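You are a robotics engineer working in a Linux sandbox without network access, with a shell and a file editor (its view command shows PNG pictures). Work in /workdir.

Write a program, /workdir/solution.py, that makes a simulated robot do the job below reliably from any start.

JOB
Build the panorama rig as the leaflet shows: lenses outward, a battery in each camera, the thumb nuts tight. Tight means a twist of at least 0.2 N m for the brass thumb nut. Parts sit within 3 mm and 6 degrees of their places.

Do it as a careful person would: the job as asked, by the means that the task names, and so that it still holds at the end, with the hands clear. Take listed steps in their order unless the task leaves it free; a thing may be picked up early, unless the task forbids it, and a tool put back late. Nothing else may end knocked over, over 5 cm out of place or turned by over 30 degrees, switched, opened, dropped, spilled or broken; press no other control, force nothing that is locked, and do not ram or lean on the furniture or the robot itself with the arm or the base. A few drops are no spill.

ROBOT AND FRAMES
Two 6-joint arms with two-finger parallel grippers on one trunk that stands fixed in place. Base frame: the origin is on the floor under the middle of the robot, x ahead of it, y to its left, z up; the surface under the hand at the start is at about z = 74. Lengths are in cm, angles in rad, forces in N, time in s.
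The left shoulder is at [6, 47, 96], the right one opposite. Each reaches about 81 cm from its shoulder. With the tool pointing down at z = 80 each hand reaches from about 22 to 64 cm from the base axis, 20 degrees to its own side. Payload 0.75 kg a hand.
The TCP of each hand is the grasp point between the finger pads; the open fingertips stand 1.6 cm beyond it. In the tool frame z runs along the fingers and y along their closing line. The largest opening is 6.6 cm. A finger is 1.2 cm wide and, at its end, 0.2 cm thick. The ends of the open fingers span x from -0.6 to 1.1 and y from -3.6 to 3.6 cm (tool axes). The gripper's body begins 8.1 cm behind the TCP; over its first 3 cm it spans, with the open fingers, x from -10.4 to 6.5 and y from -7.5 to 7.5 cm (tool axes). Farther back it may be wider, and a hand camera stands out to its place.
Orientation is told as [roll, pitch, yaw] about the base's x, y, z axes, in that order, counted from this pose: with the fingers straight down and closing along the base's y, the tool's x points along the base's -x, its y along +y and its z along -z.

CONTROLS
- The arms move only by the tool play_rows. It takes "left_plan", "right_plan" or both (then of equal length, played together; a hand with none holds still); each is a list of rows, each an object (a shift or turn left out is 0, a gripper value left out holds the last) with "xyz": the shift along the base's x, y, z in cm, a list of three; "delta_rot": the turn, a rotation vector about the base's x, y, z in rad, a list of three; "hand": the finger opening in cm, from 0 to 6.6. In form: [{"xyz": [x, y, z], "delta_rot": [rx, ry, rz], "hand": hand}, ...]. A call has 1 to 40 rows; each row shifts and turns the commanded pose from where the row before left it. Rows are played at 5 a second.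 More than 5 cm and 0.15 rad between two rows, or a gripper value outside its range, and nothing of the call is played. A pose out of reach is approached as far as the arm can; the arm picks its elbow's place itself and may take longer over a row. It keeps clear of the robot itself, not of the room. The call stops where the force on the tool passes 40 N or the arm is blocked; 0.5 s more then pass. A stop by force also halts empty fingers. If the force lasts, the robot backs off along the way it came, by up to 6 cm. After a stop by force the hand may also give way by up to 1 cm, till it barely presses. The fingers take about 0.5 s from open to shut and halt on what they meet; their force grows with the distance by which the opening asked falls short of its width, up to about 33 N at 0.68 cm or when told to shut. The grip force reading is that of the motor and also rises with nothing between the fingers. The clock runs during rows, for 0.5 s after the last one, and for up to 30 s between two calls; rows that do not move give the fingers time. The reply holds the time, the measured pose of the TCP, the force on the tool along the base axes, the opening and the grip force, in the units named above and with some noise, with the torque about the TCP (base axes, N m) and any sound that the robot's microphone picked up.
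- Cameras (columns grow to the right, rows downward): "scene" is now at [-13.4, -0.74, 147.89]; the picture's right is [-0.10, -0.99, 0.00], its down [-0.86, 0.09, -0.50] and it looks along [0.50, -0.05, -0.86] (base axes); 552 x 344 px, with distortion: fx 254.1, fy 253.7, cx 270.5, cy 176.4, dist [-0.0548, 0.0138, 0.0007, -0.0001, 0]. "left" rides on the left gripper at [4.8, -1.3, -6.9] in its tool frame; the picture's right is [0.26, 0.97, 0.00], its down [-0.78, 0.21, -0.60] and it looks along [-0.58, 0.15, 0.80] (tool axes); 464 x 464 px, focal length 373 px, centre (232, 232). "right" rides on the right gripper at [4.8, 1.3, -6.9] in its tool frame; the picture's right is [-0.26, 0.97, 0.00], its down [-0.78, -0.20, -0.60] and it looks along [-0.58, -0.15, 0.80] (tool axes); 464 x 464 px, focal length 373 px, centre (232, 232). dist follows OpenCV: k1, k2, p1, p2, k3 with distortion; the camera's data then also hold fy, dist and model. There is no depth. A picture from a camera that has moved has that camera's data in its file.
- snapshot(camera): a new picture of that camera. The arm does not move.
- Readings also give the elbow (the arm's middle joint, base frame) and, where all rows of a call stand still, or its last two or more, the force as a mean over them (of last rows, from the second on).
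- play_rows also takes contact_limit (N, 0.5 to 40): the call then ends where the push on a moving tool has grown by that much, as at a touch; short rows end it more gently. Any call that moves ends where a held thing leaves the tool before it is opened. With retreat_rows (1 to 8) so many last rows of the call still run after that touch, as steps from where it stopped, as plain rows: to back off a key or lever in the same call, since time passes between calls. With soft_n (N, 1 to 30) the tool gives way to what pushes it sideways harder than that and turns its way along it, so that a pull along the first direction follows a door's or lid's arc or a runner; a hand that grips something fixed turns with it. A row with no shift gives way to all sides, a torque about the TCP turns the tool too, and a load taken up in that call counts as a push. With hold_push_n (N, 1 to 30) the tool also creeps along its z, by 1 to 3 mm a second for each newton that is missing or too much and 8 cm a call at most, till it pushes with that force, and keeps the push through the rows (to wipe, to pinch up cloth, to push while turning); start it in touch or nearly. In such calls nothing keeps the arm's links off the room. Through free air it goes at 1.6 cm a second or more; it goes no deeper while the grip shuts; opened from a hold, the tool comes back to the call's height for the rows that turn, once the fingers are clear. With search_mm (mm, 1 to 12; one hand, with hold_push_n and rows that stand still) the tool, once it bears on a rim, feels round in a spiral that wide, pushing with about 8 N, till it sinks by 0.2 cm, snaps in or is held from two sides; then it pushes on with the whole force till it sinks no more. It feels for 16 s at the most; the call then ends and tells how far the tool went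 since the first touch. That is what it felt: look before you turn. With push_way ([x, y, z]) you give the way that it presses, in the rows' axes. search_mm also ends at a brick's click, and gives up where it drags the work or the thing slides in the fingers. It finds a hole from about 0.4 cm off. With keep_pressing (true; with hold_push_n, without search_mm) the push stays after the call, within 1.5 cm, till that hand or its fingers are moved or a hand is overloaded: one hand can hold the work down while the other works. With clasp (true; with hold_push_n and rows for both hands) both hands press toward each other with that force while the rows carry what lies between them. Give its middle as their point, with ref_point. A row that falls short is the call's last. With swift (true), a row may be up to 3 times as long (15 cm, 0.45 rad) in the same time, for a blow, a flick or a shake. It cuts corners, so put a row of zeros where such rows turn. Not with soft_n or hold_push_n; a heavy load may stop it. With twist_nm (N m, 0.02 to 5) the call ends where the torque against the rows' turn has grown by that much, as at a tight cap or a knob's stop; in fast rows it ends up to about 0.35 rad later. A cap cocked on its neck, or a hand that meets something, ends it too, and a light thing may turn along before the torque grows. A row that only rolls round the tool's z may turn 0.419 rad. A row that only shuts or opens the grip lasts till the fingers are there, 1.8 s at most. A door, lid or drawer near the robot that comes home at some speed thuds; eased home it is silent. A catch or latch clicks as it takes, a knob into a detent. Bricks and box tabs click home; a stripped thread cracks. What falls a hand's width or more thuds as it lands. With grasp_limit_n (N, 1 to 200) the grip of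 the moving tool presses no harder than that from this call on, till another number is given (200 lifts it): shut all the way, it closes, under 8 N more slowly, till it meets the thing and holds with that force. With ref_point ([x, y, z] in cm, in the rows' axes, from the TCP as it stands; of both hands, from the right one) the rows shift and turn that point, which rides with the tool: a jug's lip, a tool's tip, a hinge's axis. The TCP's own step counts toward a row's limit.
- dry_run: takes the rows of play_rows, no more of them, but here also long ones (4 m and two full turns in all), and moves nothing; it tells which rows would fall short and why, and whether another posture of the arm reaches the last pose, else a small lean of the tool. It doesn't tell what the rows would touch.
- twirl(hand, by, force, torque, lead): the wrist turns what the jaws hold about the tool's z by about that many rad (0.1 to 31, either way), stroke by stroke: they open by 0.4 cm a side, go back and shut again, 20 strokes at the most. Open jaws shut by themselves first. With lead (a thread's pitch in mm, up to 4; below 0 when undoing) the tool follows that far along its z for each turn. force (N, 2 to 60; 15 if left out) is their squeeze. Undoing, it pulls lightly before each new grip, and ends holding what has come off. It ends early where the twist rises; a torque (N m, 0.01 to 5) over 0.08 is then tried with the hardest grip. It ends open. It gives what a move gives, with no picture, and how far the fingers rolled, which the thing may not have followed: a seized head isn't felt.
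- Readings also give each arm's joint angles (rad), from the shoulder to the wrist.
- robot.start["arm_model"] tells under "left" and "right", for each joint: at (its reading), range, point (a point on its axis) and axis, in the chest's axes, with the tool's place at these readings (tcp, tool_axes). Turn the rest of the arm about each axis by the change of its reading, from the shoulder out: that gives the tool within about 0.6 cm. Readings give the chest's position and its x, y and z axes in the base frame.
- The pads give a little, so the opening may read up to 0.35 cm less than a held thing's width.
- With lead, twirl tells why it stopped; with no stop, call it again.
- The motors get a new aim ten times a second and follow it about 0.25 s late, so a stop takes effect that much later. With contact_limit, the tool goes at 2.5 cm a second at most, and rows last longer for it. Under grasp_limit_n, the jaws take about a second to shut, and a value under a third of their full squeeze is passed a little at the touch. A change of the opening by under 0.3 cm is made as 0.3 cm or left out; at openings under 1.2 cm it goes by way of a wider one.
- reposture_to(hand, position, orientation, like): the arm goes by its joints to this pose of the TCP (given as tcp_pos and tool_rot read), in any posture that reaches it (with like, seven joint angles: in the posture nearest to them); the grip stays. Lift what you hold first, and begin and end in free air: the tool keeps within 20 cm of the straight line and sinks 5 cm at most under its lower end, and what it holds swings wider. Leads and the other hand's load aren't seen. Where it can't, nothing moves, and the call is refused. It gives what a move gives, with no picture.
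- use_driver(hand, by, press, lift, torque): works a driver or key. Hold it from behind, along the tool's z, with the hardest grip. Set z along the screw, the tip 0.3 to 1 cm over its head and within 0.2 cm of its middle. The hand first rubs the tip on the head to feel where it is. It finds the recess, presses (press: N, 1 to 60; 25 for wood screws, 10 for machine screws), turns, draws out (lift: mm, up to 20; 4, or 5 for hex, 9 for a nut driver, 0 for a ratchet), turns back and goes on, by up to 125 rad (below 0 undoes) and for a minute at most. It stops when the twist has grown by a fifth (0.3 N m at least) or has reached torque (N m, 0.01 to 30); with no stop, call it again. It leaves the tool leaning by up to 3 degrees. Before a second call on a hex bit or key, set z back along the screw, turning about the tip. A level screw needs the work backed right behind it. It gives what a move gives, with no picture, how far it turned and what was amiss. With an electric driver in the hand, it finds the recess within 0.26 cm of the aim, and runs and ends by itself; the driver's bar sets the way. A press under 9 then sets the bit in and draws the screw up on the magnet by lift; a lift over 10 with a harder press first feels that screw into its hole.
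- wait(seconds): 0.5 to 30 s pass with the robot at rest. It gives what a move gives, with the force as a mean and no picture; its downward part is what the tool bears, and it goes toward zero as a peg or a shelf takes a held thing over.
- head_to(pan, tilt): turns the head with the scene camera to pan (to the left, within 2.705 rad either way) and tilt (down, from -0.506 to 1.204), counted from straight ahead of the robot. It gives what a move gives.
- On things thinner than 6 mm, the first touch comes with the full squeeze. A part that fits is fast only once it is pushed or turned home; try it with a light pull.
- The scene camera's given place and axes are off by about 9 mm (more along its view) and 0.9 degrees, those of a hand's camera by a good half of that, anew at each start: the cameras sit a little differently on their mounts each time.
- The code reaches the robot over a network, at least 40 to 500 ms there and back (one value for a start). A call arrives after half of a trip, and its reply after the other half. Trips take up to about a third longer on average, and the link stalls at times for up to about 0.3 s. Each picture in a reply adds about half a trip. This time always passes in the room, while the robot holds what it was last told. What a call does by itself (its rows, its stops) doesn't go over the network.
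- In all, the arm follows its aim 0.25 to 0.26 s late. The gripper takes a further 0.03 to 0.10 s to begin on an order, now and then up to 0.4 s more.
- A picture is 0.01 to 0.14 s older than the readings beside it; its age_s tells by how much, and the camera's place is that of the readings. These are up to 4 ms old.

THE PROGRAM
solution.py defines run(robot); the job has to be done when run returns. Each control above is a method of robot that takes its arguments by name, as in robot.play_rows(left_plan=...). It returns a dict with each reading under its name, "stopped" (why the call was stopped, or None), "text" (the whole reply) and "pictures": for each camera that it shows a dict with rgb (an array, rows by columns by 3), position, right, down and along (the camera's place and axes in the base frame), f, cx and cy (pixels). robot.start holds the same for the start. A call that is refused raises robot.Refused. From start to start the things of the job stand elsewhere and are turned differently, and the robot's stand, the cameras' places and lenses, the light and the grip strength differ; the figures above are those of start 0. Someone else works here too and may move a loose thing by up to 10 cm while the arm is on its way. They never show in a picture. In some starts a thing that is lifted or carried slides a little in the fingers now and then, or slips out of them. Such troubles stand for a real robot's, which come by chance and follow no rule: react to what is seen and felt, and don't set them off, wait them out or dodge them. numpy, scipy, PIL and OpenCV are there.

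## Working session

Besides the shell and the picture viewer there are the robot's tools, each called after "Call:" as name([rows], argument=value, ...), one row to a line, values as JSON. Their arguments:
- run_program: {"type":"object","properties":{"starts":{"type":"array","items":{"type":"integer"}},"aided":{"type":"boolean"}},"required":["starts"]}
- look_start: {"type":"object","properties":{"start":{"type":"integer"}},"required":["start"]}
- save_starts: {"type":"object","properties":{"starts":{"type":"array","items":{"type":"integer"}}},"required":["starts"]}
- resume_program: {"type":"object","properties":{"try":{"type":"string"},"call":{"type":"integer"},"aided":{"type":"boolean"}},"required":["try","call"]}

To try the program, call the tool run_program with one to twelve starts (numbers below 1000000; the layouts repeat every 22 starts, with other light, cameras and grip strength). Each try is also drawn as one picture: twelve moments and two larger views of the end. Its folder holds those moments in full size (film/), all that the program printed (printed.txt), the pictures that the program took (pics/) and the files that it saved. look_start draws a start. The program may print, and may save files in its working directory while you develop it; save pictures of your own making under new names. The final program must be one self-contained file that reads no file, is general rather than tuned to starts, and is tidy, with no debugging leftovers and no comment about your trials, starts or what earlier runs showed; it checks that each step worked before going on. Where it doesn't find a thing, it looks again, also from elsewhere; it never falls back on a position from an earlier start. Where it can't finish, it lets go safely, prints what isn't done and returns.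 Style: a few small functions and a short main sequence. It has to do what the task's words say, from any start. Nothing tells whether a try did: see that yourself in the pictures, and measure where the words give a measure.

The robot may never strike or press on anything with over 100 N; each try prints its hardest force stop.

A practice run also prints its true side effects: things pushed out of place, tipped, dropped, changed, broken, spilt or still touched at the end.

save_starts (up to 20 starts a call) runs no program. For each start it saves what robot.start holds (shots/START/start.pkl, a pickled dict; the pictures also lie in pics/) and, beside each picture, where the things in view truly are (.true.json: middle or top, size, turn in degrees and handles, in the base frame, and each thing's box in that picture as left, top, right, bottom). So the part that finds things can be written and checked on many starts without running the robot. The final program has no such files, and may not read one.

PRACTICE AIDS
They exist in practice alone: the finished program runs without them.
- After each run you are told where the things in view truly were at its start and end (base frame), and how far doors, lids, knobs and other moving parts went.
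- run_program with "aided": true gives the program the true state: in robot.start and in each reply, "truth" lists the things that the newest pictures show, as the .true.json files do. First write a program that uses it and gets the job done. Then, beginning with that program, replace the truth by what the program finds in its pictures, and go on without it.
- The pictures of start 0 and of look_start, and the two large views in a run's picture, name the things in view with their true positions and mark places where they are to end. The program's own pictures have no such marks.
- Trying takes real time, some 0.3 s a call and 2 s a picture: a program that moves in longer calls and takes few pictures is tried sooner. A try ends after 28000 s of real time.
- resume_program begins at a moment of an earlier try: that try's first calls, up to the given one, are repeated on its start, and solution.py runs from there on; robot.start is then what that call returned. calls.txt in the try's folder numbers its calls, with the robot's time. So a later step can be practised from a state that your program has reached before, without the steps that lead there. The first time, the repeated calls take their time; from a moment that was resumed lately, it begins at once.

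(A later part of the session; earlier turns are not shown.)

```bash
cd /workdir; cat src/f_world.py src/g_plan.py
```

```text
# ---------------------------------------------------------------- what stands where

HALF_CIRCLE, THIRD_CIRCLE = np.arange(0, PI, PI / 15), np.arange(0, 2 * PI / 3, 0.06)
# How far a thing may be from where it is thought to be, along and about x, y and z.
RESTING = (0.6, 0.6, 0.12, 0.03, 0.03, 0.2)
FIXED, SEATED = (0.2, 0.2, 0.12, 0.001, 0.001, 0.02), (0.15, 0.15, 0.6, 0.03, 0.03, 0.05)
# For each kind: how many there are, the support from which a find is sure, its least brightness in its own colour mix,
# the turns that look alike from above, the yaws that look different, and the ways it may rest (attitude, height of
# its origin, height of its telling edges above that).
Kind = namedtuple('Kind', 'count sure brightness twins yaws rests')
KINDS = {
    BASE: Kind(1, 0.6, 0, spins(2), THIRD_CIRCLE, [(UPRIGHT, 0.4, FLOOR_OF_BASE)]),
    PLATE: Kind(1, 0.65, 0.25, [UPRIGHT], THIRD_CIRCLE, [(UPRIGHT, 0.3, 0.48)]),
    CAMERA: Kind(6, 0.68, -0.5, HALF_TURNS, HALF_CIRCLE, [(UPRIGHT, 3.5, 3.1), (FLAT, 1.3, 0.9), (SIDEWAYS, 2.3, 1.9)]),
    BATTERY: Kind(6, 0.55, 0.17, [turn(X * k * PI / 2) for k in range(4)], HALF_CIRCLE,
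                  [(UPRIGHT, 1.9, 1.55), (FLAT, 0.5, 0.45)]),
    NUT: Kind(3, 0.6, 0.22, [UPRIGHT, INVERTED], [0], [(UPRIGHT, 1.0, 0.45)]),
    TUBE: Kind(3, 0.6, 0, [UPRIGHT], HALF_CIRCLE, [(FLAT, 0.7, 0), (UPRIGHT, 4.2, 3.72)]),
}
# For each kind, in the leaflet's order: its host, its seats there, the turns that sit alike, how far it goes in, and
# how far above its seat the fingers let it go. A nut's seat is where the thread begins.
Joint = namedtuple('Joint', 'host seats twins depth short')
JOINTS = {
    CAMERA: Joint(BASE, [pocket @ shift(Z * 4.3) for pocket in POCKETS], [UPRIGHT], 1.05, 0),
    BATTERY: Joint(CAMERA, [shift(Z * 2.4)], spins(2), 2.6, 1.1),
    TUBE: Joint(BASE, [post @ shift(Z * 4.625) for post in POSTS],
                [spin @ flip for spin in spins(8) for flip in (UPRIGHT, INVERTED)], 9.425, 1.6),
    PLATE: Joint(BASE, [level(0, 0, 8.375, PI / 6)], spins(3), 1.925, 0),
    NUT: Joint(BASE, [post @ shift(Z * 10.3) for post in POSTS], spins(8), 1.0, 0.1),
}


def sight_base(view, guess, others=(), reach=0, yaws=(0,)):
    """The base as this view alone shows it: its pose in the camera, and the weights of that pose's errors."""
    if not view.holds(view.project(guess[:3, 3])[0], 20):
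        return None
    fit = Fit(BASE, nudge([view], BASE, guess, others, reach, yaws) if reach else guess, [view], others, (6, 4, 3, 2, 2))
    if fit.support < 0.55 or fit.hits < 90:
        return None
    tool = inv(fit.pose) @ view.tool
    lever = np.block([[tool[:3, :3], cross(tool[:3, 3], tool[:3, :3].T).T], [np.zeros((3, 3)), tool[:3, :3]]])
    spread = lever @ np.diag(np.repeat([0.012, 0.0008], 3) ** 2) @ lever.T + 0.5 * np.linalg.inv(fit.information)
    return view, inv(view.pose) @ fit.pose, np.linalg.cholesky(np.linalg.inv(spread)).T


def calibrate(arms, sightings):
    """Finds both arms' errors from sightings of the base, which stands level on the mat. Returns its pose."""
    def misses(x):
        for arm, errors in zip(arms, x[3:].reshape(2, 18)):
            arm.correct(errors * ERROR_SPREAD)
        base = level(*x[:2], MAT_TOP, x[2])
        return np.array([weights @ pose_step(inv(view.arm.tool_at(view.q) @ view.arm.mount @ seen) @ base)
                         for view, seen, weights in sightings])

    first = sightings[0][0].pose @ sightings[0][1]
    x = np.r_[first[:2, 3], yaw_of(first), np.concatenate([arm.errors / ERROR_SPREAD for arm in arms])]
    trust = np.ones((len(sightings), 1))
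    for _ in range(4):
        x = least_squares(lambda x: np.r_[x[3:], (trust * misses(x)).ravel()], x, max_nfev=3).x
        sizes = np.linalg.norm(misses(x), axis=1, keepdims=True)
        trust = 1 / np.sqrt(1 + (sizes / max(4, 1.5 * np.median(sizes))) ** 4)
    return level(*x[:2], MAT_TOP, x[2])


def spot_base(views):
    """A first pose of the base, from the single view that shows it best."""
    finds = [(*hunt([view], BASE, UPRIGHT, MAT_TOP, FLOOR_OF_BASE, [0], 1)[0], view) for view in views]
    for _, guess, view in sorted(finds, key=lambda find: -find[0])[:5]:
        sighting = sight_base(view, guess, (), 8, THIRD_CIRCLE)
        if sighting:
            pose = view.pose @ sighting[1]
            return level(*pose[:2, 3], MAT_TOP, yaw_of(pose))
    return None


def find_fixtures(views, base):
    """The mat, the leaflet behind it, and the tray and the stand on it."""
    def best(shape, z, top, yaws, where):
        fits = [Fit(shape, guess, views, [base], spread=(1, 1, 0.05, 0.01, 0.01, 0.1))
                for _, guess in hunt(views, shape, UPRIGHT, z, top, yaws, 3, where)]
        return Thing(shape, max(fits, key=lambda fit: fit.merit).pose)

    yaws = np.linspace(-0.14, 0.14, 15)
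    mat = best(MAT, MAT_TOP, 0, yaws, 1.0)
    return [mat, best(LEAFLET, TABLE + 0.3, 0, np.arange(-0.6, 0.6, 0.02), inside(mat.pose, (18, -25), (45, 25))),
            best(TRAY, MAT_TOP, 1.6, yaws, inside(mat.pose, -MAT_HALF, MAT_HALF)),
            best(STAND, MAT_TOP, 1.0, yaws, inside(mat.pose, -MAT_HALF, MAT_HALF))]


def nearest_views(views, at, count=7):
    seeing = [v for v in views if v.holds(v.project(at)[0], 15) and v.project(at)[1] > 3
              and not hidden(v.eye, at[None], v.fingers)[0]]
    return sorted(seeing, key=lambda v: norm(v.eye - at))[:count]


def levelled(shape, pose):
    """The nearest pose that rests flat on the mat or the table."""
    k = np.abs(pose[2, :3]).argmax()
    flat = shift(pose[:3, 3]) @ turn(cross(pose[:3, k] * np.sign(pose[2, k]), Z)) @ rot_only(pose)
    lowest = apply(flat, shape.points)[:, 2].min()
    return shift(Z * (min(TABLE, MAT_TOP, key=lambda z: abs(z - lowest)) - lowest)) @ flat


def best_fit(shape, guesses, *args, favour=0.0):
    """The best of the fits from some guesses; the first has a head start of `favour` in support."""
    fits = [Fit(shape, guess, *args) for guess in guesses]
    return max(fits, key=lambda fit: fit.merit + favour * fit.count * (fit is fits[0]))


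def identify(shape, guess, views, others):
    """The best fit near a guess, among all turns that look alike."""
    views, kind = nearest_views(views, guess[:3, 3]), KINDS[shape]
    if not views:
        return Fit(shape, guess, views)
    best = None
    for reach in (24, 60):
        fit = best_fit(shape, [guess, nudge(views[:5], shape, guess, others, reach, kind.yaws)], views, others, (12, 8, 5))
        for _ in range(2 * (fit.support > 0.3)):
            fit = best_fit(shape, [fit.pose @ twin for twin in kind.twins], views, others, (8, 5, 3, 2))
        flat = Fit(shape, levelled(shape, fit.pose), views, others, (4, 3, 2), RESTING)
        fit = flat if flat.support > 0.9 * fit.support else fit
        best = fit if best is None or fit.support > best.support else best
        if not 0.3 < best.support < kind.sure:
            break
    return best


def patches(view, shape, others):
    """A quarter-size picture: 1 for a shape's colour, -1 for any other, 0 where known things may account for that."""
    image = np.where(view.channel(shape.colour) > KINDS[shape].brightness, 1, -1) * open_part(view)
    for thing in others:
        boxes, depths = view.project(apply(thing.pose, thing.shape.corners))
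        if thing.shape in (shape, CAMERA, TUBE) and depths.min() > 1:
            for box in boxes:
                image[(blot(image, box) > 0) & ((image < 0) | (thing.shape is shape))] = 0
    image = cv2.resize(np.float32(image), None, fx=1 / 4, fy=1 / 4, interpolation=cv2.INTER_AREA)
    return np.pad(image[1:-1, 1:-1], 1)


def tumbled(shape, views, others, place):
    """Guesses for a thing that lies anyhow near a place, also on others: the poses that best cover its colour's patches."""
    def cover(poses):
        corners = np.array([apply(pose, shape.corners.reshape(-1, 3)) for pose in poses])
        sums = sum(np.array([np.vdot(image, blot(image, pixels / 4)) for pixels in view.project(corners)[0]])
                   for view, image in seen)
        return sums - 1e5 * (corners[..., 2].min(1) < TABLE - 1)

    seen, dice = [(view, patches(view, shape, others)) for view in nearest_views(views, place)], np.random.default_rng(0)
    if not seen:
        return []
    spots = np.r_[place[:2], TABLE] + np.mgrid[-12:12:0.7, -12:12:0.7, 1:13:0.7].reshape(3, -1).T
    balls = spots[:, None] + dice.normal(size=(20, 3)) * shape.size / 4
    spot = spots[sum(sample(image, view.project(balls)[0] / 4).mean(1) for view, image in seen).argmax()]
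    poses = [step_pose(np.r_[spot, dice.uniform(-2, 2, 3)]) for _ in range(24)]
    for spread in np.geomspace(0.6, 0.06, 10):
        steps = dice.normal(size=(30, 6)) * spread * np.repeat([shape.size / 2, 1], 3)
        steps = np.array([UPRIGHT, *map(step_pose, steps)])
        poses = [pose @ steps[cover(pose @ steps).argmax()] for pose in poses]
    return [poses[k] for k in np.argsort(-cover(poses))[:4]]


def find_loose(shape, views, others, wanted, where, hints=()):
    """Fits of things of a kind that are not among the others, the best first."""
    kind, guesses, fits = KINDS[shape], [(9, hint) for hint in hints], []
    for rest, z, top in kind.rests:
        z += TABLE + 0.4
        likeness = mosaic(views, z, lambda view, flat: flat(np.float32(view.channel(shape.colour) > kind.brightness)))
        likeness = cv2.GaussianBlur(likeness, (0, 0), 0.3 * min(shape.size, 3) / CELL)
        guesses += hunt(views, shape, rest, z, top, kind.yaws, wanted + 6, where * likeness)
    for _, guess in sorted(guesses, key=lambda find: -find[0]):
        sure = [Thing(shape, fit.pose) for fit in fits if fit.support > kind.sure]
        known = [thing for thing in others + sure if thing.shape is shape]
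        if len(sure) < wanted and all(norm((thing.at - guess[:3, 3])[:2]) > shape.size * 0.7 for thing in known):
            fit = identify(shape, guess, views, others + sure)
            thing = Thing(shape, fit.pose)
            if (fit.support > 0.3 and fit.hits > 25 and where[cell_of(thing.at)]
                    and thing.points()[:, 2].min() > TABLE - 1 and thing.has_room(others + sure)):
                fits.append(fit)
                log('   ',shape.name,fit.pose[:3,3],round(fit.support,2),fit.count,round(np.degrees(np.arccos(fit.pose[2,2])))) #DEV
    return sorted(fits, key=lambda fit: -fit.support)



# ---------------------------------------------------------------- planning

PAD = np.array([0.35, 0, 0.6])
GAP, RELEASE = 1.4, 0.9  # how much wider than a thing the fingers open to take it and to let it go
LOOK = 7.0  # from how far back the hand looks at it
MARGINS, MARGIN_COSTS = (0.3, 0.6, 1.0, 2.0), (np.inf, 2.0, 0.7, 0.2, 0.0)


class Relief:
    """The heights of the mat and the things on the table, grown by each of the margins."""

    def __init__(self, mat, things):
        self.floor = np.where(inside(mat.pose, -MAT_HALF - 0.3, MAT_HALF + 0.3), MAT_TOP, TABLE)
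        self.tops = np.float32(np.where(inside(mat.pose, (-99, -99), (99, WALL_Y)), 99, PLATFORM_TOP * (PLACES[..., 0] < PLATFORM_X)))
        boxes = np.vstack([apply(thing.pose, thing.shape.corners) for thing in things])
        for box in boxes[np.argsort(boxes[..., 2].max(1))]:
            hull = cv2.convexHull(np.int32((box[:, 1::-1] - CORNER[::-1]) / CELL * 8))
            cv2.fillConvexPoly(self.tops, hull, float(box[:, 2].max()), shift=3)
        discs = [np.uint8(np.hypot(*np.mgrid[-8:9, -8:9]) * CELL <= margin) for margin in MARGINS]
        self.maps = np.stack([np.maximum(self.floor + 0.12, cv2.dilate(self.tops, disc) + margin / 2)
                              for disc, margin in zip(discs, MARGINS)], -1).astype(np.float32)

    def depths(self, poses, points):
        """For each pose and margin, how deep the points that it carries dip into the relief."""
        world = np.float32(poses[:, :3, :3]) @ np.float32(points.T) + np.float32(poses[:, :3, 3:])
        i, j = (np.clip((world[:, k] - CORNER[k]) / CELL + 0.5, 0, CELLS[k] - 1).astype(int) for k in range(2))
        return (self.maps[i, j] - world[:, 2, :, None]).max(1)

    def room(self):
        """The map of the distances to the nearest thing."""
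        return cv2.distanceTransform(np.uint8(self.tops == 0), cv2.DIST_L2, 5) * CELL


# The tool's pose on a thing, the width that the shut fingers hold, the span that the open ones must clear, and a cost.
Grip = namedtuple('Grip', 'pose width span cost')


def pinches(point, axis, width, backs=(0,), cost=0.0):
    """Grips from all round a closing axis, with the pads at a point or so far back from it."""
    grips = []
    for angle, y, back in itertools.product(np.arange(24) * PI / 12, (axis, -axis), backs):
        z, T = np.cos(angle) * np.roll(axis, 1) + np.sin(angle) * np.roll(axis, 2), shift(point)
        T[:3, :3] = np.transpose([cross(y, z), y, z])
        grips.append(Grip(T @ shift(-PAD - Z * back), width, width, cost + 0.4 * back))
    return grips


def repeated(grips, twins):
    return [grip._replace(pose=twin @ grip.pose) for twin in twins for grip in grips]


GRIPS = {
    BASE: repeated([Grip(pocket @ shift(Z * 2.12) @ turn(X * s * lean) @ turn(Z * s * PI / 2) @ DOWN @ shift(-PAD),
                         3.18, 3.18, lean) for pocket, s in zip(POCKETS, (1, -1)) for lean in (0.25, 0.35, 0.45, 0.51)],
                   spins(3)),
    CAMERA: pinches((0.3, 0.4, 1.55), X, 3.1) + pinches(0 * Z, Y, 4.6, (0, 0.5)) + pinches(1.8 * Z, Y, 4.6),
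    BATTERY: (pinches(1.05 * Z, X, 1.1) + pinches(0 * Z, X, 1.1, cost=0.1)
              + pinches(0 * Z, Y, 3.2, (0, 0.65, 0.9)) + pinches(0 * Z, Z, 3.4, (0, 0.65, 0.9))),
    TUBE: repeated(pinches(2.8 * Z, X, 1.4) + pinches(1.6 * Z, X, 1.4, (0.5, 0.8)), spins(8, PI)),
    PLATE: repeated(pinches(2.0 * Z, X, 2.8), spins(12, PI)),
    NUT: repeated(pinches(0 * Z, X, 2.6, (0.15, 0.65)), spins(8, PI)),
}
# Closing axis, width, and the values of x, y and z to which the fingertips may come.
FACES = {
    CAMERA: [(X, 3.1, ([0.3], [-0.2, 0.4, 1], [0.95, 1.55, 2.15])),
             (Y, 4.6, ([-0.4, 0, 0.4], [0], [-2.3, -1.2, 0, 1.2, 2.3]))],
    BATTERY: [(X, 1.1, ([0], [-1, 0, 1], [-1.1, 0, 1.1])), (Y, 3.2, ([-0.15, 0, 0.15], [0], [-1, 0, 1])),
              (Z, 3.4, ([-0.15, 0, 0.15], [-0.9, 0, 0.9], [0]))],
}


def rough_grips(thing):
    """More grips for a thing that is hard to reach: near its edges, and askew about the vertical."""
    grips, up = [], thing.pose[2, :3]
    for axis, width, lattice in FACES.get(thing.shape, []):
        for point in np.array([*itertools.product(*lattice)]):
            pinched = [g for g in pinches(point, axis, width, (0.8,)) if up @ g.pose[:3, 2] < -0.3 and abs(up @ axis) < 0.5]
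            for grip, skew in itertools.product(pinched, (0, -0.2, 0.2, -0.4, 0.4)):
                pose = shift(point) @ turn(up * skew) @ shift(-point) @ grip.pose
                x, y, z = apply(inv(pose), thing.shape.points).T
                y = y[(z < 1.8) & (np.abs(x - 0.37) < 1.3 - 0.33 * z)]
                grips.append(Grip(pose @ shift(Y * (y.max() + y.min()) / 2), width, np.ceil(np.ptp(y) * 4) / 4,
                                  1 + 0.4 * norm(point) + 5 * abs(skew)))
    return [grip for grip in grips if grip.span < WIDE - 0.8]


def grip_costs(arm, grips, poses, relief, upright=1.0, gap=GAP):
    """For each pose of a thing and each grip, the cost of having the open hand there; infinite where it cannot be."""
    holds, _, spans, extras = (np.array(column) for column in zip(*grips))
    tools = np.reshape(poses, (len(poses), 1, 4, 4)) @ holds
    leans = np.arccos(np.clip(-tools[..., 2, 2], -1, 1))
    costs, able = np.full(leans.shape, np.inf), leans < 1.25
    able[able] = arm.reaches(tools[able], 0.02) & arm.reaches(tools[able] @ shift(-Z * LOOK), -0.05)
    for span in np.unique(spans):
        pairs = np.argwhere(able & (spans == span))
        points = np.vstack([hand_points(min(span + gap, WIDE)), HAND_BODY[::5] - Z * LOOK])
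        for k in range(0, len(pairs), 400):
            some = tuple(pairs[k:k + 400].T)
            clear = (relief.depths(tools[some], points) < 0).sum(1)
            costs[some] = 1 + np.take(MARGIN_COSTS, clear) + ~arm.reaches(tools[some], 0.1)
    return costs + upright * leans * (0.5 + leans) + extras


def pick_costs(arms, grips, thing, relief):
    """The costs, for each arm and grip, of taking a thing where it lies; grips like those that failed cost more."""
    holds = np.array([grip.pose for grip in grips])
    failures = sum(np.abs(holds - failed.pose).sum((1, 2)) < 1.5 for failed in thing.failed_grips)
    return np.vstack([grip_costs(arm, grips, [thing.pose], relief) for arm in arms]) + 2.5 * failures


Leg = namedtuple('Leg', 'thing arm grip pose goal')


def route(arms, grips, starts, stops, goals, relief, fitter=None):
    """The first leg of the cheapest way for one of some things to one of the goals, with regrasps at the stops.

    `starts` pairs each thing with its pick costs. Only the `fitter`, if given, may end the way, and it should not
    lean there. The leg's goal is that goal's number, or None if it ends at a stop.
    """
    def at_goals(arm):
        costs = grip_costs(arm, grips, goals, relief, 12.0 if fitter else 1.0, RELEASE)
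        return costs + (0 if fitter in (None, arm) else np.inf)

    poses, first = [*goals, *stops], len(goals)
    costs = np.array([np.vstack([at_goals(arm), grip_costs(arm, grips, stops, relief)]) for arm in arms])
    to_go = np.r_[np.zeros(first), np.full(len(stops), np.inf)]
    for _ in range(4):
        onward = (costs + to_go[:, None]).min(1, keepdims=True)
        to_go[first:] = 2 + (costs + onward).min((0, 2))[first:]
    totals = np.array([picks[:, None] for _, picks in starts]) + costs + to_go[:, None]
    start, arm, place, grip = cheapest(totals)
    log('route',starts[0][0].shape.name,totals.min((1,2,3))) #DEV
    if np.isinf(totals.min()):
        return None
    return Leg(starts[start][0], arms[arm], grips[grip], poses[place], place if place < first else None)


def resting(shape, spots, attitudes, relief):
    """Poses in which a thing stands free at the spots."""
    poses = np.array([shift(spot - Z * apply(attitude, shape.points)[:, 2].min()) @ spin @ attitude
                      for spot in spots for attitude in attitudes for spin in spins(12)]).reshape(-1, 4, 4)
    return list(poses[relief.depths(shift(Z * 0.2) @ poses, shape.points)[:, 2] < 0])
```

```bash
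cd /workdir; cat src/h_skills.py
```

```text
# ---------------------------------------------------------------- the bench: moving, looking, picking and putting

HOMES = {'left': level(30, 38, 100) @ DOWN, 'right': level(30, -38, 100) @ DOWN}
OVERVIEW = {'right': [(37, -46), (60, -46), (59, -19), (35, -16)], 'left': [(35, 32), (60, 33), (62, 10), (36, 8)]}
# Ways to look at a place: the distance, and the tool's spin, lean and sway.
BASE_VIEWS = [(22, -2.5, 0.6, 0), (26, -1.5, 0, 0.35), (24, -1.5, 0.3, -0.3), (28, 0, -0.2, 0), (24, 1.5, 0.3, 0.3),
              (26, 1.5, 0, -0.35), (22, 2.5, 0.6, 0)]
CLOSE_VIEWS = [(28, -2.2, 0, 0), (19, -1.3, 0, 0), (19, 0, 0, 0), (19, 1.3, 0, 0), (28, 2.2, 0, 0)]
HANDOVER, HOVER = np.array([38.0, -2.0]), 2.8
# How a thing may lie otherwise than it was taken: slid and swung between the pads.
HELD = (0.4, 0.12, 0.4, 0.02, 0.12, 0.02)
SLIPS = [shift(PAD + (x, 0, z)) @ turn(Y * swing) @ shift(-PAD)
         for x, z, swing in itertools.product((-0.5, 0, 0.5), np.arange(-0.5, 2.1, 0.5), np.linspace(-0.4, 0.4, 5))]
STABLE = {BASE: [], CAMERA: [UPRIGHT, inv(FLAT), SIDEWAYS, inv(SIDEWAYS)], BATTERY: [UPRIGHT, FLAT, SIDEWAYS],
          TUBE: [UPRIGHT], PLATE: [UPRIGHT], NUT: [UPRIGHT, SIDEWAYS]}


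class Stuck(Exception):
    pass


class Bench:
    """Both arms, and what is known to stand on the table."""

    def __init__(self, robot):
        self.left, self.right = self.arms = [Arm(robot, side) for side in SHOULDERS]
        self.mat, self.table, self.site, self.things = None, None, None, []

    def others(self, *skipped):
        return [thing for thing in self.things if thing not in skipped]

    def all(self, shape, fitted=False):
        return [thing for thing in self.things if thing.shape is shape and bool(thing.host) == fitted]

    def clutter(self):
        return [thing for shape in (PLATE, CAMERA, BATTERY, NUT) for thing in self.all(shape)]

    def missing(self, shape):
        return KINDS[shape].count - sum(thing.shape is shape for thing in self.things)

    def required(self, shape):
        """The loose things of a kind, of which there has to be one."""
        if not self.all(shape):
            self.search()
        if not self.all(shape):
            raise Stuck(f'a {shape.name} was not found')
        return self.all(shape)

    @property
    def base(self):
        return self.required(BASE)[0]

    def free_seats(self, shape):
        joint = JOINTS[shape]
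        return [(host, seat) for host in self.all(joint.host, joint.host is not BASE) for seat in joint.seats
                if all(norm(thing.at - (host.pose @ seat)[:3, 3]) > 1.5 for thing in self.all(shape, True))]

    def relief(self, *skipped):
        return Relief(self.mat, self.others(*skipped))

    def send_home(self, arm):
        for _ in range(4):
            if alike(arm.tool, HOMES[arm.side], 5, PI):
                return
            self.fly(arm, HOMES[arm.side])
        raise Stuck(f'the {arm.side} arm could not get out of the way')

    def travel(self, arm, goal, opening=None, land=True):
        self.send_home(self.left if arm is self.right else self.right)
        return self.fly(arm, goal, opening, land)

    def fly(self, arm, goal, opening=None, land=True):
        """Up, across and down to the goal, no higher than the things on the way ask; higher after a stop."""
        end = arm.joints_for(goal)
        count = int(max(np.abs(end - arm.q).max() / 0.11, norm((goal - arm.tool)[:3, 3]) / 1.5)) + 2
        poses = np.array([arm.tool_at(q) for q in np.linspace(arm.q, end, count)])
        points = hand_points(max(arm.opening, opening or 0))
        if arm.load:
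            points = np.vstack([points] + [apply(shift(Z * slid) @ arm.hold, arm.load.shape.points) for slid in (0, 1.2)])
        lowest = (poses[:, 2, :3] @ points.T).min(1) + poses[:, 2, 3]
        needs = 88 - lowest
        if self.mat:
            needs = np.maximum(self.relief(arm.load).depths(poses, points)[:, -1] + 0.6, MAT_TOP + 1.6 - lowest)
        needs = np.max([np.r_[needs[1:], 0], needs, np.r_[0, needs[:-1]]], 0) + 2 * arm.adrift
        heights = np.minimum(np.maximum.accumulate(needs), np.maximum.accumulate(needs[::-1])[::-1])
        if heights[0] > 0.3 and not arm.rise(heights[0]):
            return False
        if arm.adrift:
            arm.fix_aim()
        if not arm.follow([arm.raised(T, h) for T, h in zip(poses, heights)][1:], opening=opening):
            return False
        descent = [arm.raised(goal, h) for h in np.arange(0, heights[-1], 1.5)[::-1]]
        return not land or heights[-1] < 0.1 or arm.follow(descent, 1.5)

    def views_of(self, arm, target, ways):
        goals = [arm.viewpoint(np.array(target), *way, 85 if self.mat else 91) for way in ways]
        return [arm.snap() for goal in goals if goal is not None and self.travel(arm, goal, WIDE, not self.mat)]

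    def overview(self, arm, spins=(-1.9, 0, 1.9)):
        return [view for k, place in enumerate(OVERVIEW[arm.side])
                for view in self.views_of(arm, (*place, 76), [(32, spin, 0, 0) for spin in spins[::1 - 2 * (k % 2)]])]

    def survey(self):
        """Calibrates the arms on the base and finds everything on the table."""
        views = self.overview(self.right)
        base = spot_base(views)
        if base is not None:
            views += self.views_of(self.right, base[:3, 3] + Z, BASE_VIEWS)
        views += self.overview(self.left)
        if base is None:
            base = spot_base(views + self.overview(self.right, (-1, 1)))
            if base is None:
                raise Stuck('the base was not found')
            views += self.views_of(self.right, base[:3, 3] + Z, BASE_VIEWS)
        views += self.views_of(self.left, base[:3, 3] + Z, BASE_VIEWS)
        for reach in (40, 0):
            sightings = [sight_base(view, base, (), reach, np.linspace(-0.12, 0.12, 7)) for view in views]
            if not any(sightings):
                raise Stuck('the base was not seen well enough')
            base = calibrate(self.arms, [sighting for sighting in sightings if sighting])
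            for view in views:
                view.locate()
            near = nearest_views(views, base[:3, 3])
            base = max((base @ twin for twin in KINDS[BASE].twins), key=lambda T: Fit(BASE, T, near, (), (5, 3, 2)).merit)
        self.site, self.things = base, [Thing(BASE, base)]
        self.mat, leaflet, tray, stand = find_fixtures(views, self.base)
        self.things += [leaflet, tray, stand] + [Thing(TUBE, stand.pose @ shift([0, y, 4.75])) for y in PEGS]
        self.table = inside(self.mat.pose, (-21, -61), (45, 61)) & ~inside(leaflet.pose, (0, -22), (40, 22))
        self.search(views)

    def seated(self, thing, views):
        """Whether the views show a thing in its seat; a nut may be some way down its thread."""
        fit = Fit(thing.shape, thing.pose, views, self.others(thing), (8, 5, 3, 2, 2), SEATED)
        log('  seated',thing.shape.name,'%.2f'%fit.support,fit.count,(fit.pose-thing.pose)[:3,3],np.degrees(rotvec(fit.pose@inv(thing.pose)))); views and show(views[len(views)//2],[(thing.shape,fit.pose)],self.others(thing)) #DEV
        return fit.support > 0.48 and fit.hits > 12 and alike(fit.pose, thing.pose, 0.8 if thing.shape is NUT else 0.45, 0.1)

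    def follow_rig(self, views):
        """Finds the rig anew where the views show it; by its plate, once that is on."""
        for part in (self.all(PLATE, True) or self.all(BASE))[:1]:
            shape, near = part.shape, nearest_views(views, part.at)
            finds = hunt(near, shape, UPRIGHT, part.at[2], KINDS[shape].rests[0][2], THIRD_CIRCLE, 1) if near else []
            fits = [identify(shape, guess, near, self.others(part)) for guess in [part.pose] + [pose for _, pose in finds]]
            fit = max(fits, key=lambda fit: fit.merit)
            change = min((fit.pose @ spin @ inv(part.pose) for spin in spins(6 if shape is BASE else 3)),
                         key=lambda T: abs(yaw_of(T)))
            log('rig',shape.name,'%.2f'%fit.support,fit.count,(fit.pose-part.pose)[:3,3],np.degrees(rotvec(change))) #DEV
            if fit.support > 0.5 and fit.hits > 80:
                base = change @ self.base.pose
                self.place(self.base, level(*base[:2, 3], self.base.at[2], yaw_of(base)))

    def adopt(self, views):
        """Counts the missing things that the views show in a seat as fitted."""
        for shape in JOINTS:
            for host, seat in self.free_seats(shape):
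                thing = Thing(shape, host.pose @ seat, host)
                if self.missing(shape) and self.seated(thing, nearest_views(views, thing.at)):
                    log('ADOPTED',shape.name,thing.at) #DEV
                    self.things.append(thing)

    def find(self, views, inspected, lost):
        """Adds the missing things that the views show lying loose, and returns the places of doubtful ones."""
        doubtful = []
        for shape in filter(self.missing, KINDS):
            hints = []
            if inspected and shape in (CAMERA, BATTERY, NUT):
                hints += tumbled(shape, views, self.things, inspected[-1])
            if lost and lost.shape is shape:
                hints += [shift(-Z * fall) @ lost.pose for fall in np.arange(0, lost.at[2] - TABLE, 1.5)]
            for fit in find_loose(shape, views, self.things, self.missing(shape), self.table, hints):
                thing = Thing(shape, fit.pose)
                seen_closely = any(norm((thing.at - place)[:2]) < 4 for place in inspected)
                if self.missing(shape) and thing.has_room(self.things):
                    if fit.support > (0.47 if seen_closely else KINDS[shape].sure):
                        self.things.append(thing)
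                    elif not seen_closely:
                        doubtful.append(thing)
        return [thing.at for thing in doubtful if self.missing(thing.shape)]

    def search(self, views=(), inspected=(), lost=None):
        """Looks for what is missing: closely where a thing was lost and at doubtful finds, then all over the table."""
        views, inspected, sweeps = list(views), list(inspected), [self.right, self.left]
        places = self.find(views, inspected, lost) if views else [lost.at] if lost else []
        while any(map(self.missing, KINDS)):
            place = places[0] if places else (lost or self.mat).at
            log('search',{s.name:self.missing(s) for s in KINDS if self.missing(s)},places[:3]) #DEV
            if places and len(inspected) < 7 - 2 * len(sweeps):
                on_rig = norm((place - self.site[:3, 3])[:2]) < 10
                inspected.append(np.r_[place[:2], np.clip(place[2], 76, 81 if on_rig else 76)])
                views += self.views_of(min(self.arms, key=lambda arm: norm(arm.shoulder - place)), inspected[-1], CLOSE_VIEWS)
            elif sweeps:
                sweeps.sort(key=lambda arm: norm(arm.shoulder - place))
                views += self.overview(sweeps.pop(0), (-2.3, -0.8, 0.8, 2.3))
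            else:
                return
            self.follow_rig(views)
            self.adopt(views)
            places = self.find(views, inspected, lost)

    def forget(self, thing):
        self.things.remove(thing)
        for part in [part for part in self.things if part.host is thing]:
            self.forget(part)

    def lose(self, thing):
        """Finds a thing anew, from all sides."""
        log('LOST',thing.shape.name,thing.at) #DEV
        self.forget(thing)
        self.search(lost=thing)

    def refit(self, thing, view, spread=RESTING, reach=30, twins=(UPRIGHT,), least=0.5):
        """Corrects a thing's pose from one view, if that shows it."""
        others = self.others(thing)
        guesses = [thing.pose] + ([nudge([view], thing.shape, thing.pose, others, reach)] if reach else [])
        fit = best_fit(thing.shape, guesses, [view], others, (8, 5, 3, 2, 2), spread, favour=0.02)
        if len(twins) > 1:
            fit = best_fit(thing.shape, [fit.pose @ twin for twin in twins], [view], others, (5, 3, 2), spread, favour=0.12)
        log('  refit',thing.shape.name,'%.2f'%fit.support,fit.count,(fit.pose-thing.pose)[:3,3],np.degrees(rotvec(fit.pose@inv(thing.pose)))); show(view,[(thing.shape,fit.pose)],others) #DEV
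        if fit.support > least:
            self.place(thing, fit.pose)
        return fit.support > least

    def place(self, thing, pose):
        """Takes note of a thing's pose; all that is fitted to it goes along."""
        for part in self.things:
            if part.host is thing:
                self.place(part, pose @ inv(thing.pose) @ part.pose)
        thing.pose = pose

    def holding(self, arm):
        """Whether the load is still between the fingers; if it isn't, it is looked for."""
        thing = arm.load
        if arm.opening < arm.width - 0.45:
            arm.load = None
            self.lose(thing)
        return arm.load is not None

    def regard(self, arm):
        """Corrects how the load lies in the fingers. Returns the view, if it showed the load."""
        thing, view = arm.load, arm.snap()
        rough = [Fit(thing.shape, view.tool @ slip @ arm.hold, [view], (), (12, 8, 5, 3), HELD, view.tool) for slip in SLIPS]
        guesses = [view.tool @ arm.hold] + [fit.pose for fit in sorted(rough, key=lambda fit: -fit.merit)[:6]]
        fit = best_fit(thing.shape, guesses, [view], (), (8, 5, 3, 2, 2), HELD, view.tool, favour=0.06)
        log('  hold',thing.shape.name,'%.2f'%fit.support,fit.count,(inv(view.tool)@fit.pose-arm.hold)[:3,3],np.degrees(rotvec(inv(view.tool)@fit.pose@inv(arm.hold))),arm.opening); show(view,[(thing.shape,fit.pose)],[]) #DEV
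        if fit.support < 0.4:
            return None
        thing.pose, arm.hold = fit.pose, inv(view.tool) @ fit.pose
        return view

    def pick(self, thing, arm, grip):
        """Looks at a thing from close by and takes it, unless it lies otherwise than was planned for."""
        planned = thing.pose @ grip.pose
        if not self.travel(arm, planned @ shift(-Z * LOOK), grip.span + GAP):
            thing.failed_grips.append(grip)
            return False
        if not self.refit(thing, arm.snap(), twins=KINDS[thing.shape].twins):
            self.lose(thing)
            return False
        goal = thing.pose @ grip.pose
        if norm((goal - planned)[:3, 3]) > 0.7 or norm(rotvec(inv(planned) @ goal)) > 0.2:
            return False
        near = goal @ shift(-Z * 2.5)
        if arm.line(near):
            arm.settle(near, Z, 0.2, 3)
            if arm.line(goal, 1.0, start=near) and arm.settle(goal, Z, 0.25, 2):
                off = apply(inv(goal) @ arm.tool, PAD) - PAD
                arm.jaws(0, grasp_limit_n=200)
                log('  shut',thing.shape.name,arm.side,off,arm.opening,grip[1:],'lean %.0f'%np.degrees(np.arccos(-goal[2,2]))) #DEV
                if grip.width - 0.45 < arm.opening < grip.span + 0.3:
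                    arm.load, arm.width, arm.hold = thing, grip.width, shift(-off * [1, 0, 1]) @ inv(grip.pose)
                    return True
        log('MISSED',thing.shape.name,apply(inv(goal) @ arm.tool, PAD) - PAD,arm.reply[arm.side+'_ft_force']) #DEV
        thing.failed_grips.append(grip)
        self.let_go(arm, grip.span + GAP)
        return False

    def let_go(self, arm, opening=None):
        arm.load = None
        arm.jaws(opening or arm.opening + 0.1 + RELEASE)
        if not arm.line(arm.tool @ shift(-Z * LOOK), 1.5):
            arm.rise(LOOK)

    def carry(self, arm, pose):
        """Takes the load to a pose. Returns whether it is still held."""
        for _ in range(4):
            arrived = self.travel(arm, pose @ inv(arm.hold))
            if not arrived:
                arm.play([], rest=2)
            if not self.holding(arm) or arrived:
                return arm.load is not None
        raise Stuck(f'the {arm.load.shape.name} could not be carried')

    def release_costs(self, arm, poses, backs=(0, 0.5)):
        """The cost of letting the load go at each pose, held as it is; the fingers may be a little in the way."""
        grips = [Grip(inv(arm.hold) @ shift(-Z * back), arm.width, arm.opening, 5 * back) for back in backs]
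        return grip_costs(arm, grips, poses, self.relief(arm.load), gap=RELEASE).min(1)

    def landing(self, arm):
        """A free place for the load: level if the hand can turn so, else as it hangs."""
        thing = arm.load
        for attitude in levelled(thing.shape, thing.pose), thing.pose:
            poses = resting(thing.shape, self.spots(thing.shape, 2), [rot_only(attitude)], self.relief(thing))
            costs = self.release_costs(arm, poses, (0, 0.5, 1, 2))
            if np.isfinite(costs).any():
                return poses[costs.argmin()]
        raise Stuck(f'no place was found for the {thing.shape.name}')

    def put(self, arm, pose=None):
        """Sets the load down at a pose or on any free place, and sees how it stands; from all sides if in doubt."""
        thing, sure = arm.load, pose is not None
        for attempt in range(3):
            if pose is None or (attempt and np.isinf(self.release_costs(arm, [pose])[0])):
                pose = self.landing(arm)
                log('  landing',pose[:3,3]) #DEV
            if not self.carry(arm, shift(Z * HOVER) @ pose):
                return
            hold = arm.hold
            sure &= self.regard(arm) is not None
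            if alike(hold, arm.hold, 1.0, 0.08):
                break
        goal = pose @ inv(arm.hold)
        if arm.line(shift(Z * 0.7) @ goal, 1.0):
            arm.line(shift(Z * -0.3) @ goal, 0.5, learn=False)
        log('  down',(thing.pose-pose)[:3,3]) #DEV
        sure &= alike(thing.pose, pose, 1.2, 0.15)
        self.let_go(arm)
        thing.pose = shift((thing.at - pose[:3, 3]) * [1, 1, 0]) @ pose
        if not (sure and self.refit(thing, arm.snap())):
            self.lose(thing)

    def spots(self, shape, handovers=0):
        """Free flat places for a thing: a handy one for each arm, and some that both arms reach."""
        relief, foot = self.relief(), shape.size - (shape is CAMERA)
        room, (left, right) = relief.room(), (away(arm.shoulder) for arm in self.arms)
        on_mat = inside(self.mat.pose, min(foot, 3) - MAT_HALF, MAT_HALF - min(foot, 3))
        free = on_mat | ~inside(self.mat.pose, -MAT_HALF - foot - 1.5, MAT_HALF + foot + 1.5)
        free &= inside(self.mat.pose, (-14, -53), (40, 53)) & (room > foot + 1) & (away(self.site[:, 3]) > foot + 10.5)
        crowding = 2 * ~on_mat - 1.5 * np.minimum(room, foot + 5)
        hindrance = 2 * np.maximum(19 - away(self.site[:, 3]), 0) + np.maximum(foot + 9 - away(HANDOVER), 0)
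        wishes = [hindrance + (right - 44) ** 2 / 15, hindrance + (left - 47) ** 2 / 15]
        spots = []
        for wish in wishes + [left + 5 * np.maximum(right - 56, 0)] * handovers:
            cell = cheapest(np.where(free, wish + crowding, np.inf))
            spots += [np.r_[PLACES[cell], relief.floor[cell]]] if free[cell] else []
            free &= away(PLACES[cell]) > 3.5
        return spots

    def park(self, thing):
        """Takes a thing by any grip to a handy place, lying as it does. Returns whether there was a way to try."""
        grips, relief = GRIPS[thing.shape] + rough_grips(thing), self.relief(thing)
        picks = pick_costs(self.arms, grips, thing, relief)
        few = np.argsort(picks.min(0))[:200]
        goals = resting(thing.shape, self.spots(thing.shape), [rot_only(thing.pose)], relief)
        leg = route(self.arms, [grips[k] for k in few], [(thing, picks[:, few])], [], goals, relief) if goals else None
        if leg: log('park',thing.shape.name,thing.at,leg.arm.side,'->',leg.pose[:3,3],leg.grip[1:]) #DEV
        if leg and self.pick(*leg[:3]):
            thing.times_parked += 1
            self.put(leg.arm, leg.pose)
        return leg is not None

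    def make_way(self, things):
        """Parks one of some things that no good grip takes, or else a neighbour of theirs."""
        def gap(thing):
            return min(norm(thing.at - other.at) for other in things)

        near = [thing for thing in self.clutter() if gap(thing) < 22 and thing.times_parked < 4]
        if not any(map(self.park, sorted(near, key=lambda thing: gap(thing) + 6 * thing.times_parked))):
            raise Stuck(f'no way was found to take a {things[0].shape.name}')

    def fetch(self, things, goals, fitter=None):
        """Does one leg of the way of one of the things to one of the goals.

        The last leg is returned, with the thing still in the hand.
        """
        shape, relief = things[0].shape, self.relief(*things[:len(things) == 1])
        starts = [(thing, pick_costs(self.arms, GRIPS[shape], thing, self.relief(thing))) for thing in things]
        stops = resting(shape, self.spots(shape, 3), STABLE[shape], self.relief())
        leg = route(self.arms, GRIPS[shape], starts, stops, goals, relief, fitter)
        if leg: log('leg',shape.name,leg.thing.at,leg.arm.side,'->',leg.pose[:3,3],leg.goal) #DEV
        if leg is None:
            self.make_way(things)
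        elif self.pick(*leg[:3]):
            if leg.goal is not None:
                return leg
            self.put(leg.arm, leg.pose)
        return None

    def withdraw(self):
        """Sets down what is held and takes both hands clear."""
        for arm in self.arms:
            try:
                if arm.load:
                    self.put(arm)
                self.send_home(arm)
            except (Stuck, arm.robot.Refused) as trouble:
                print(f'The {arm.side} hand could not withdraw: {trouble}')
```

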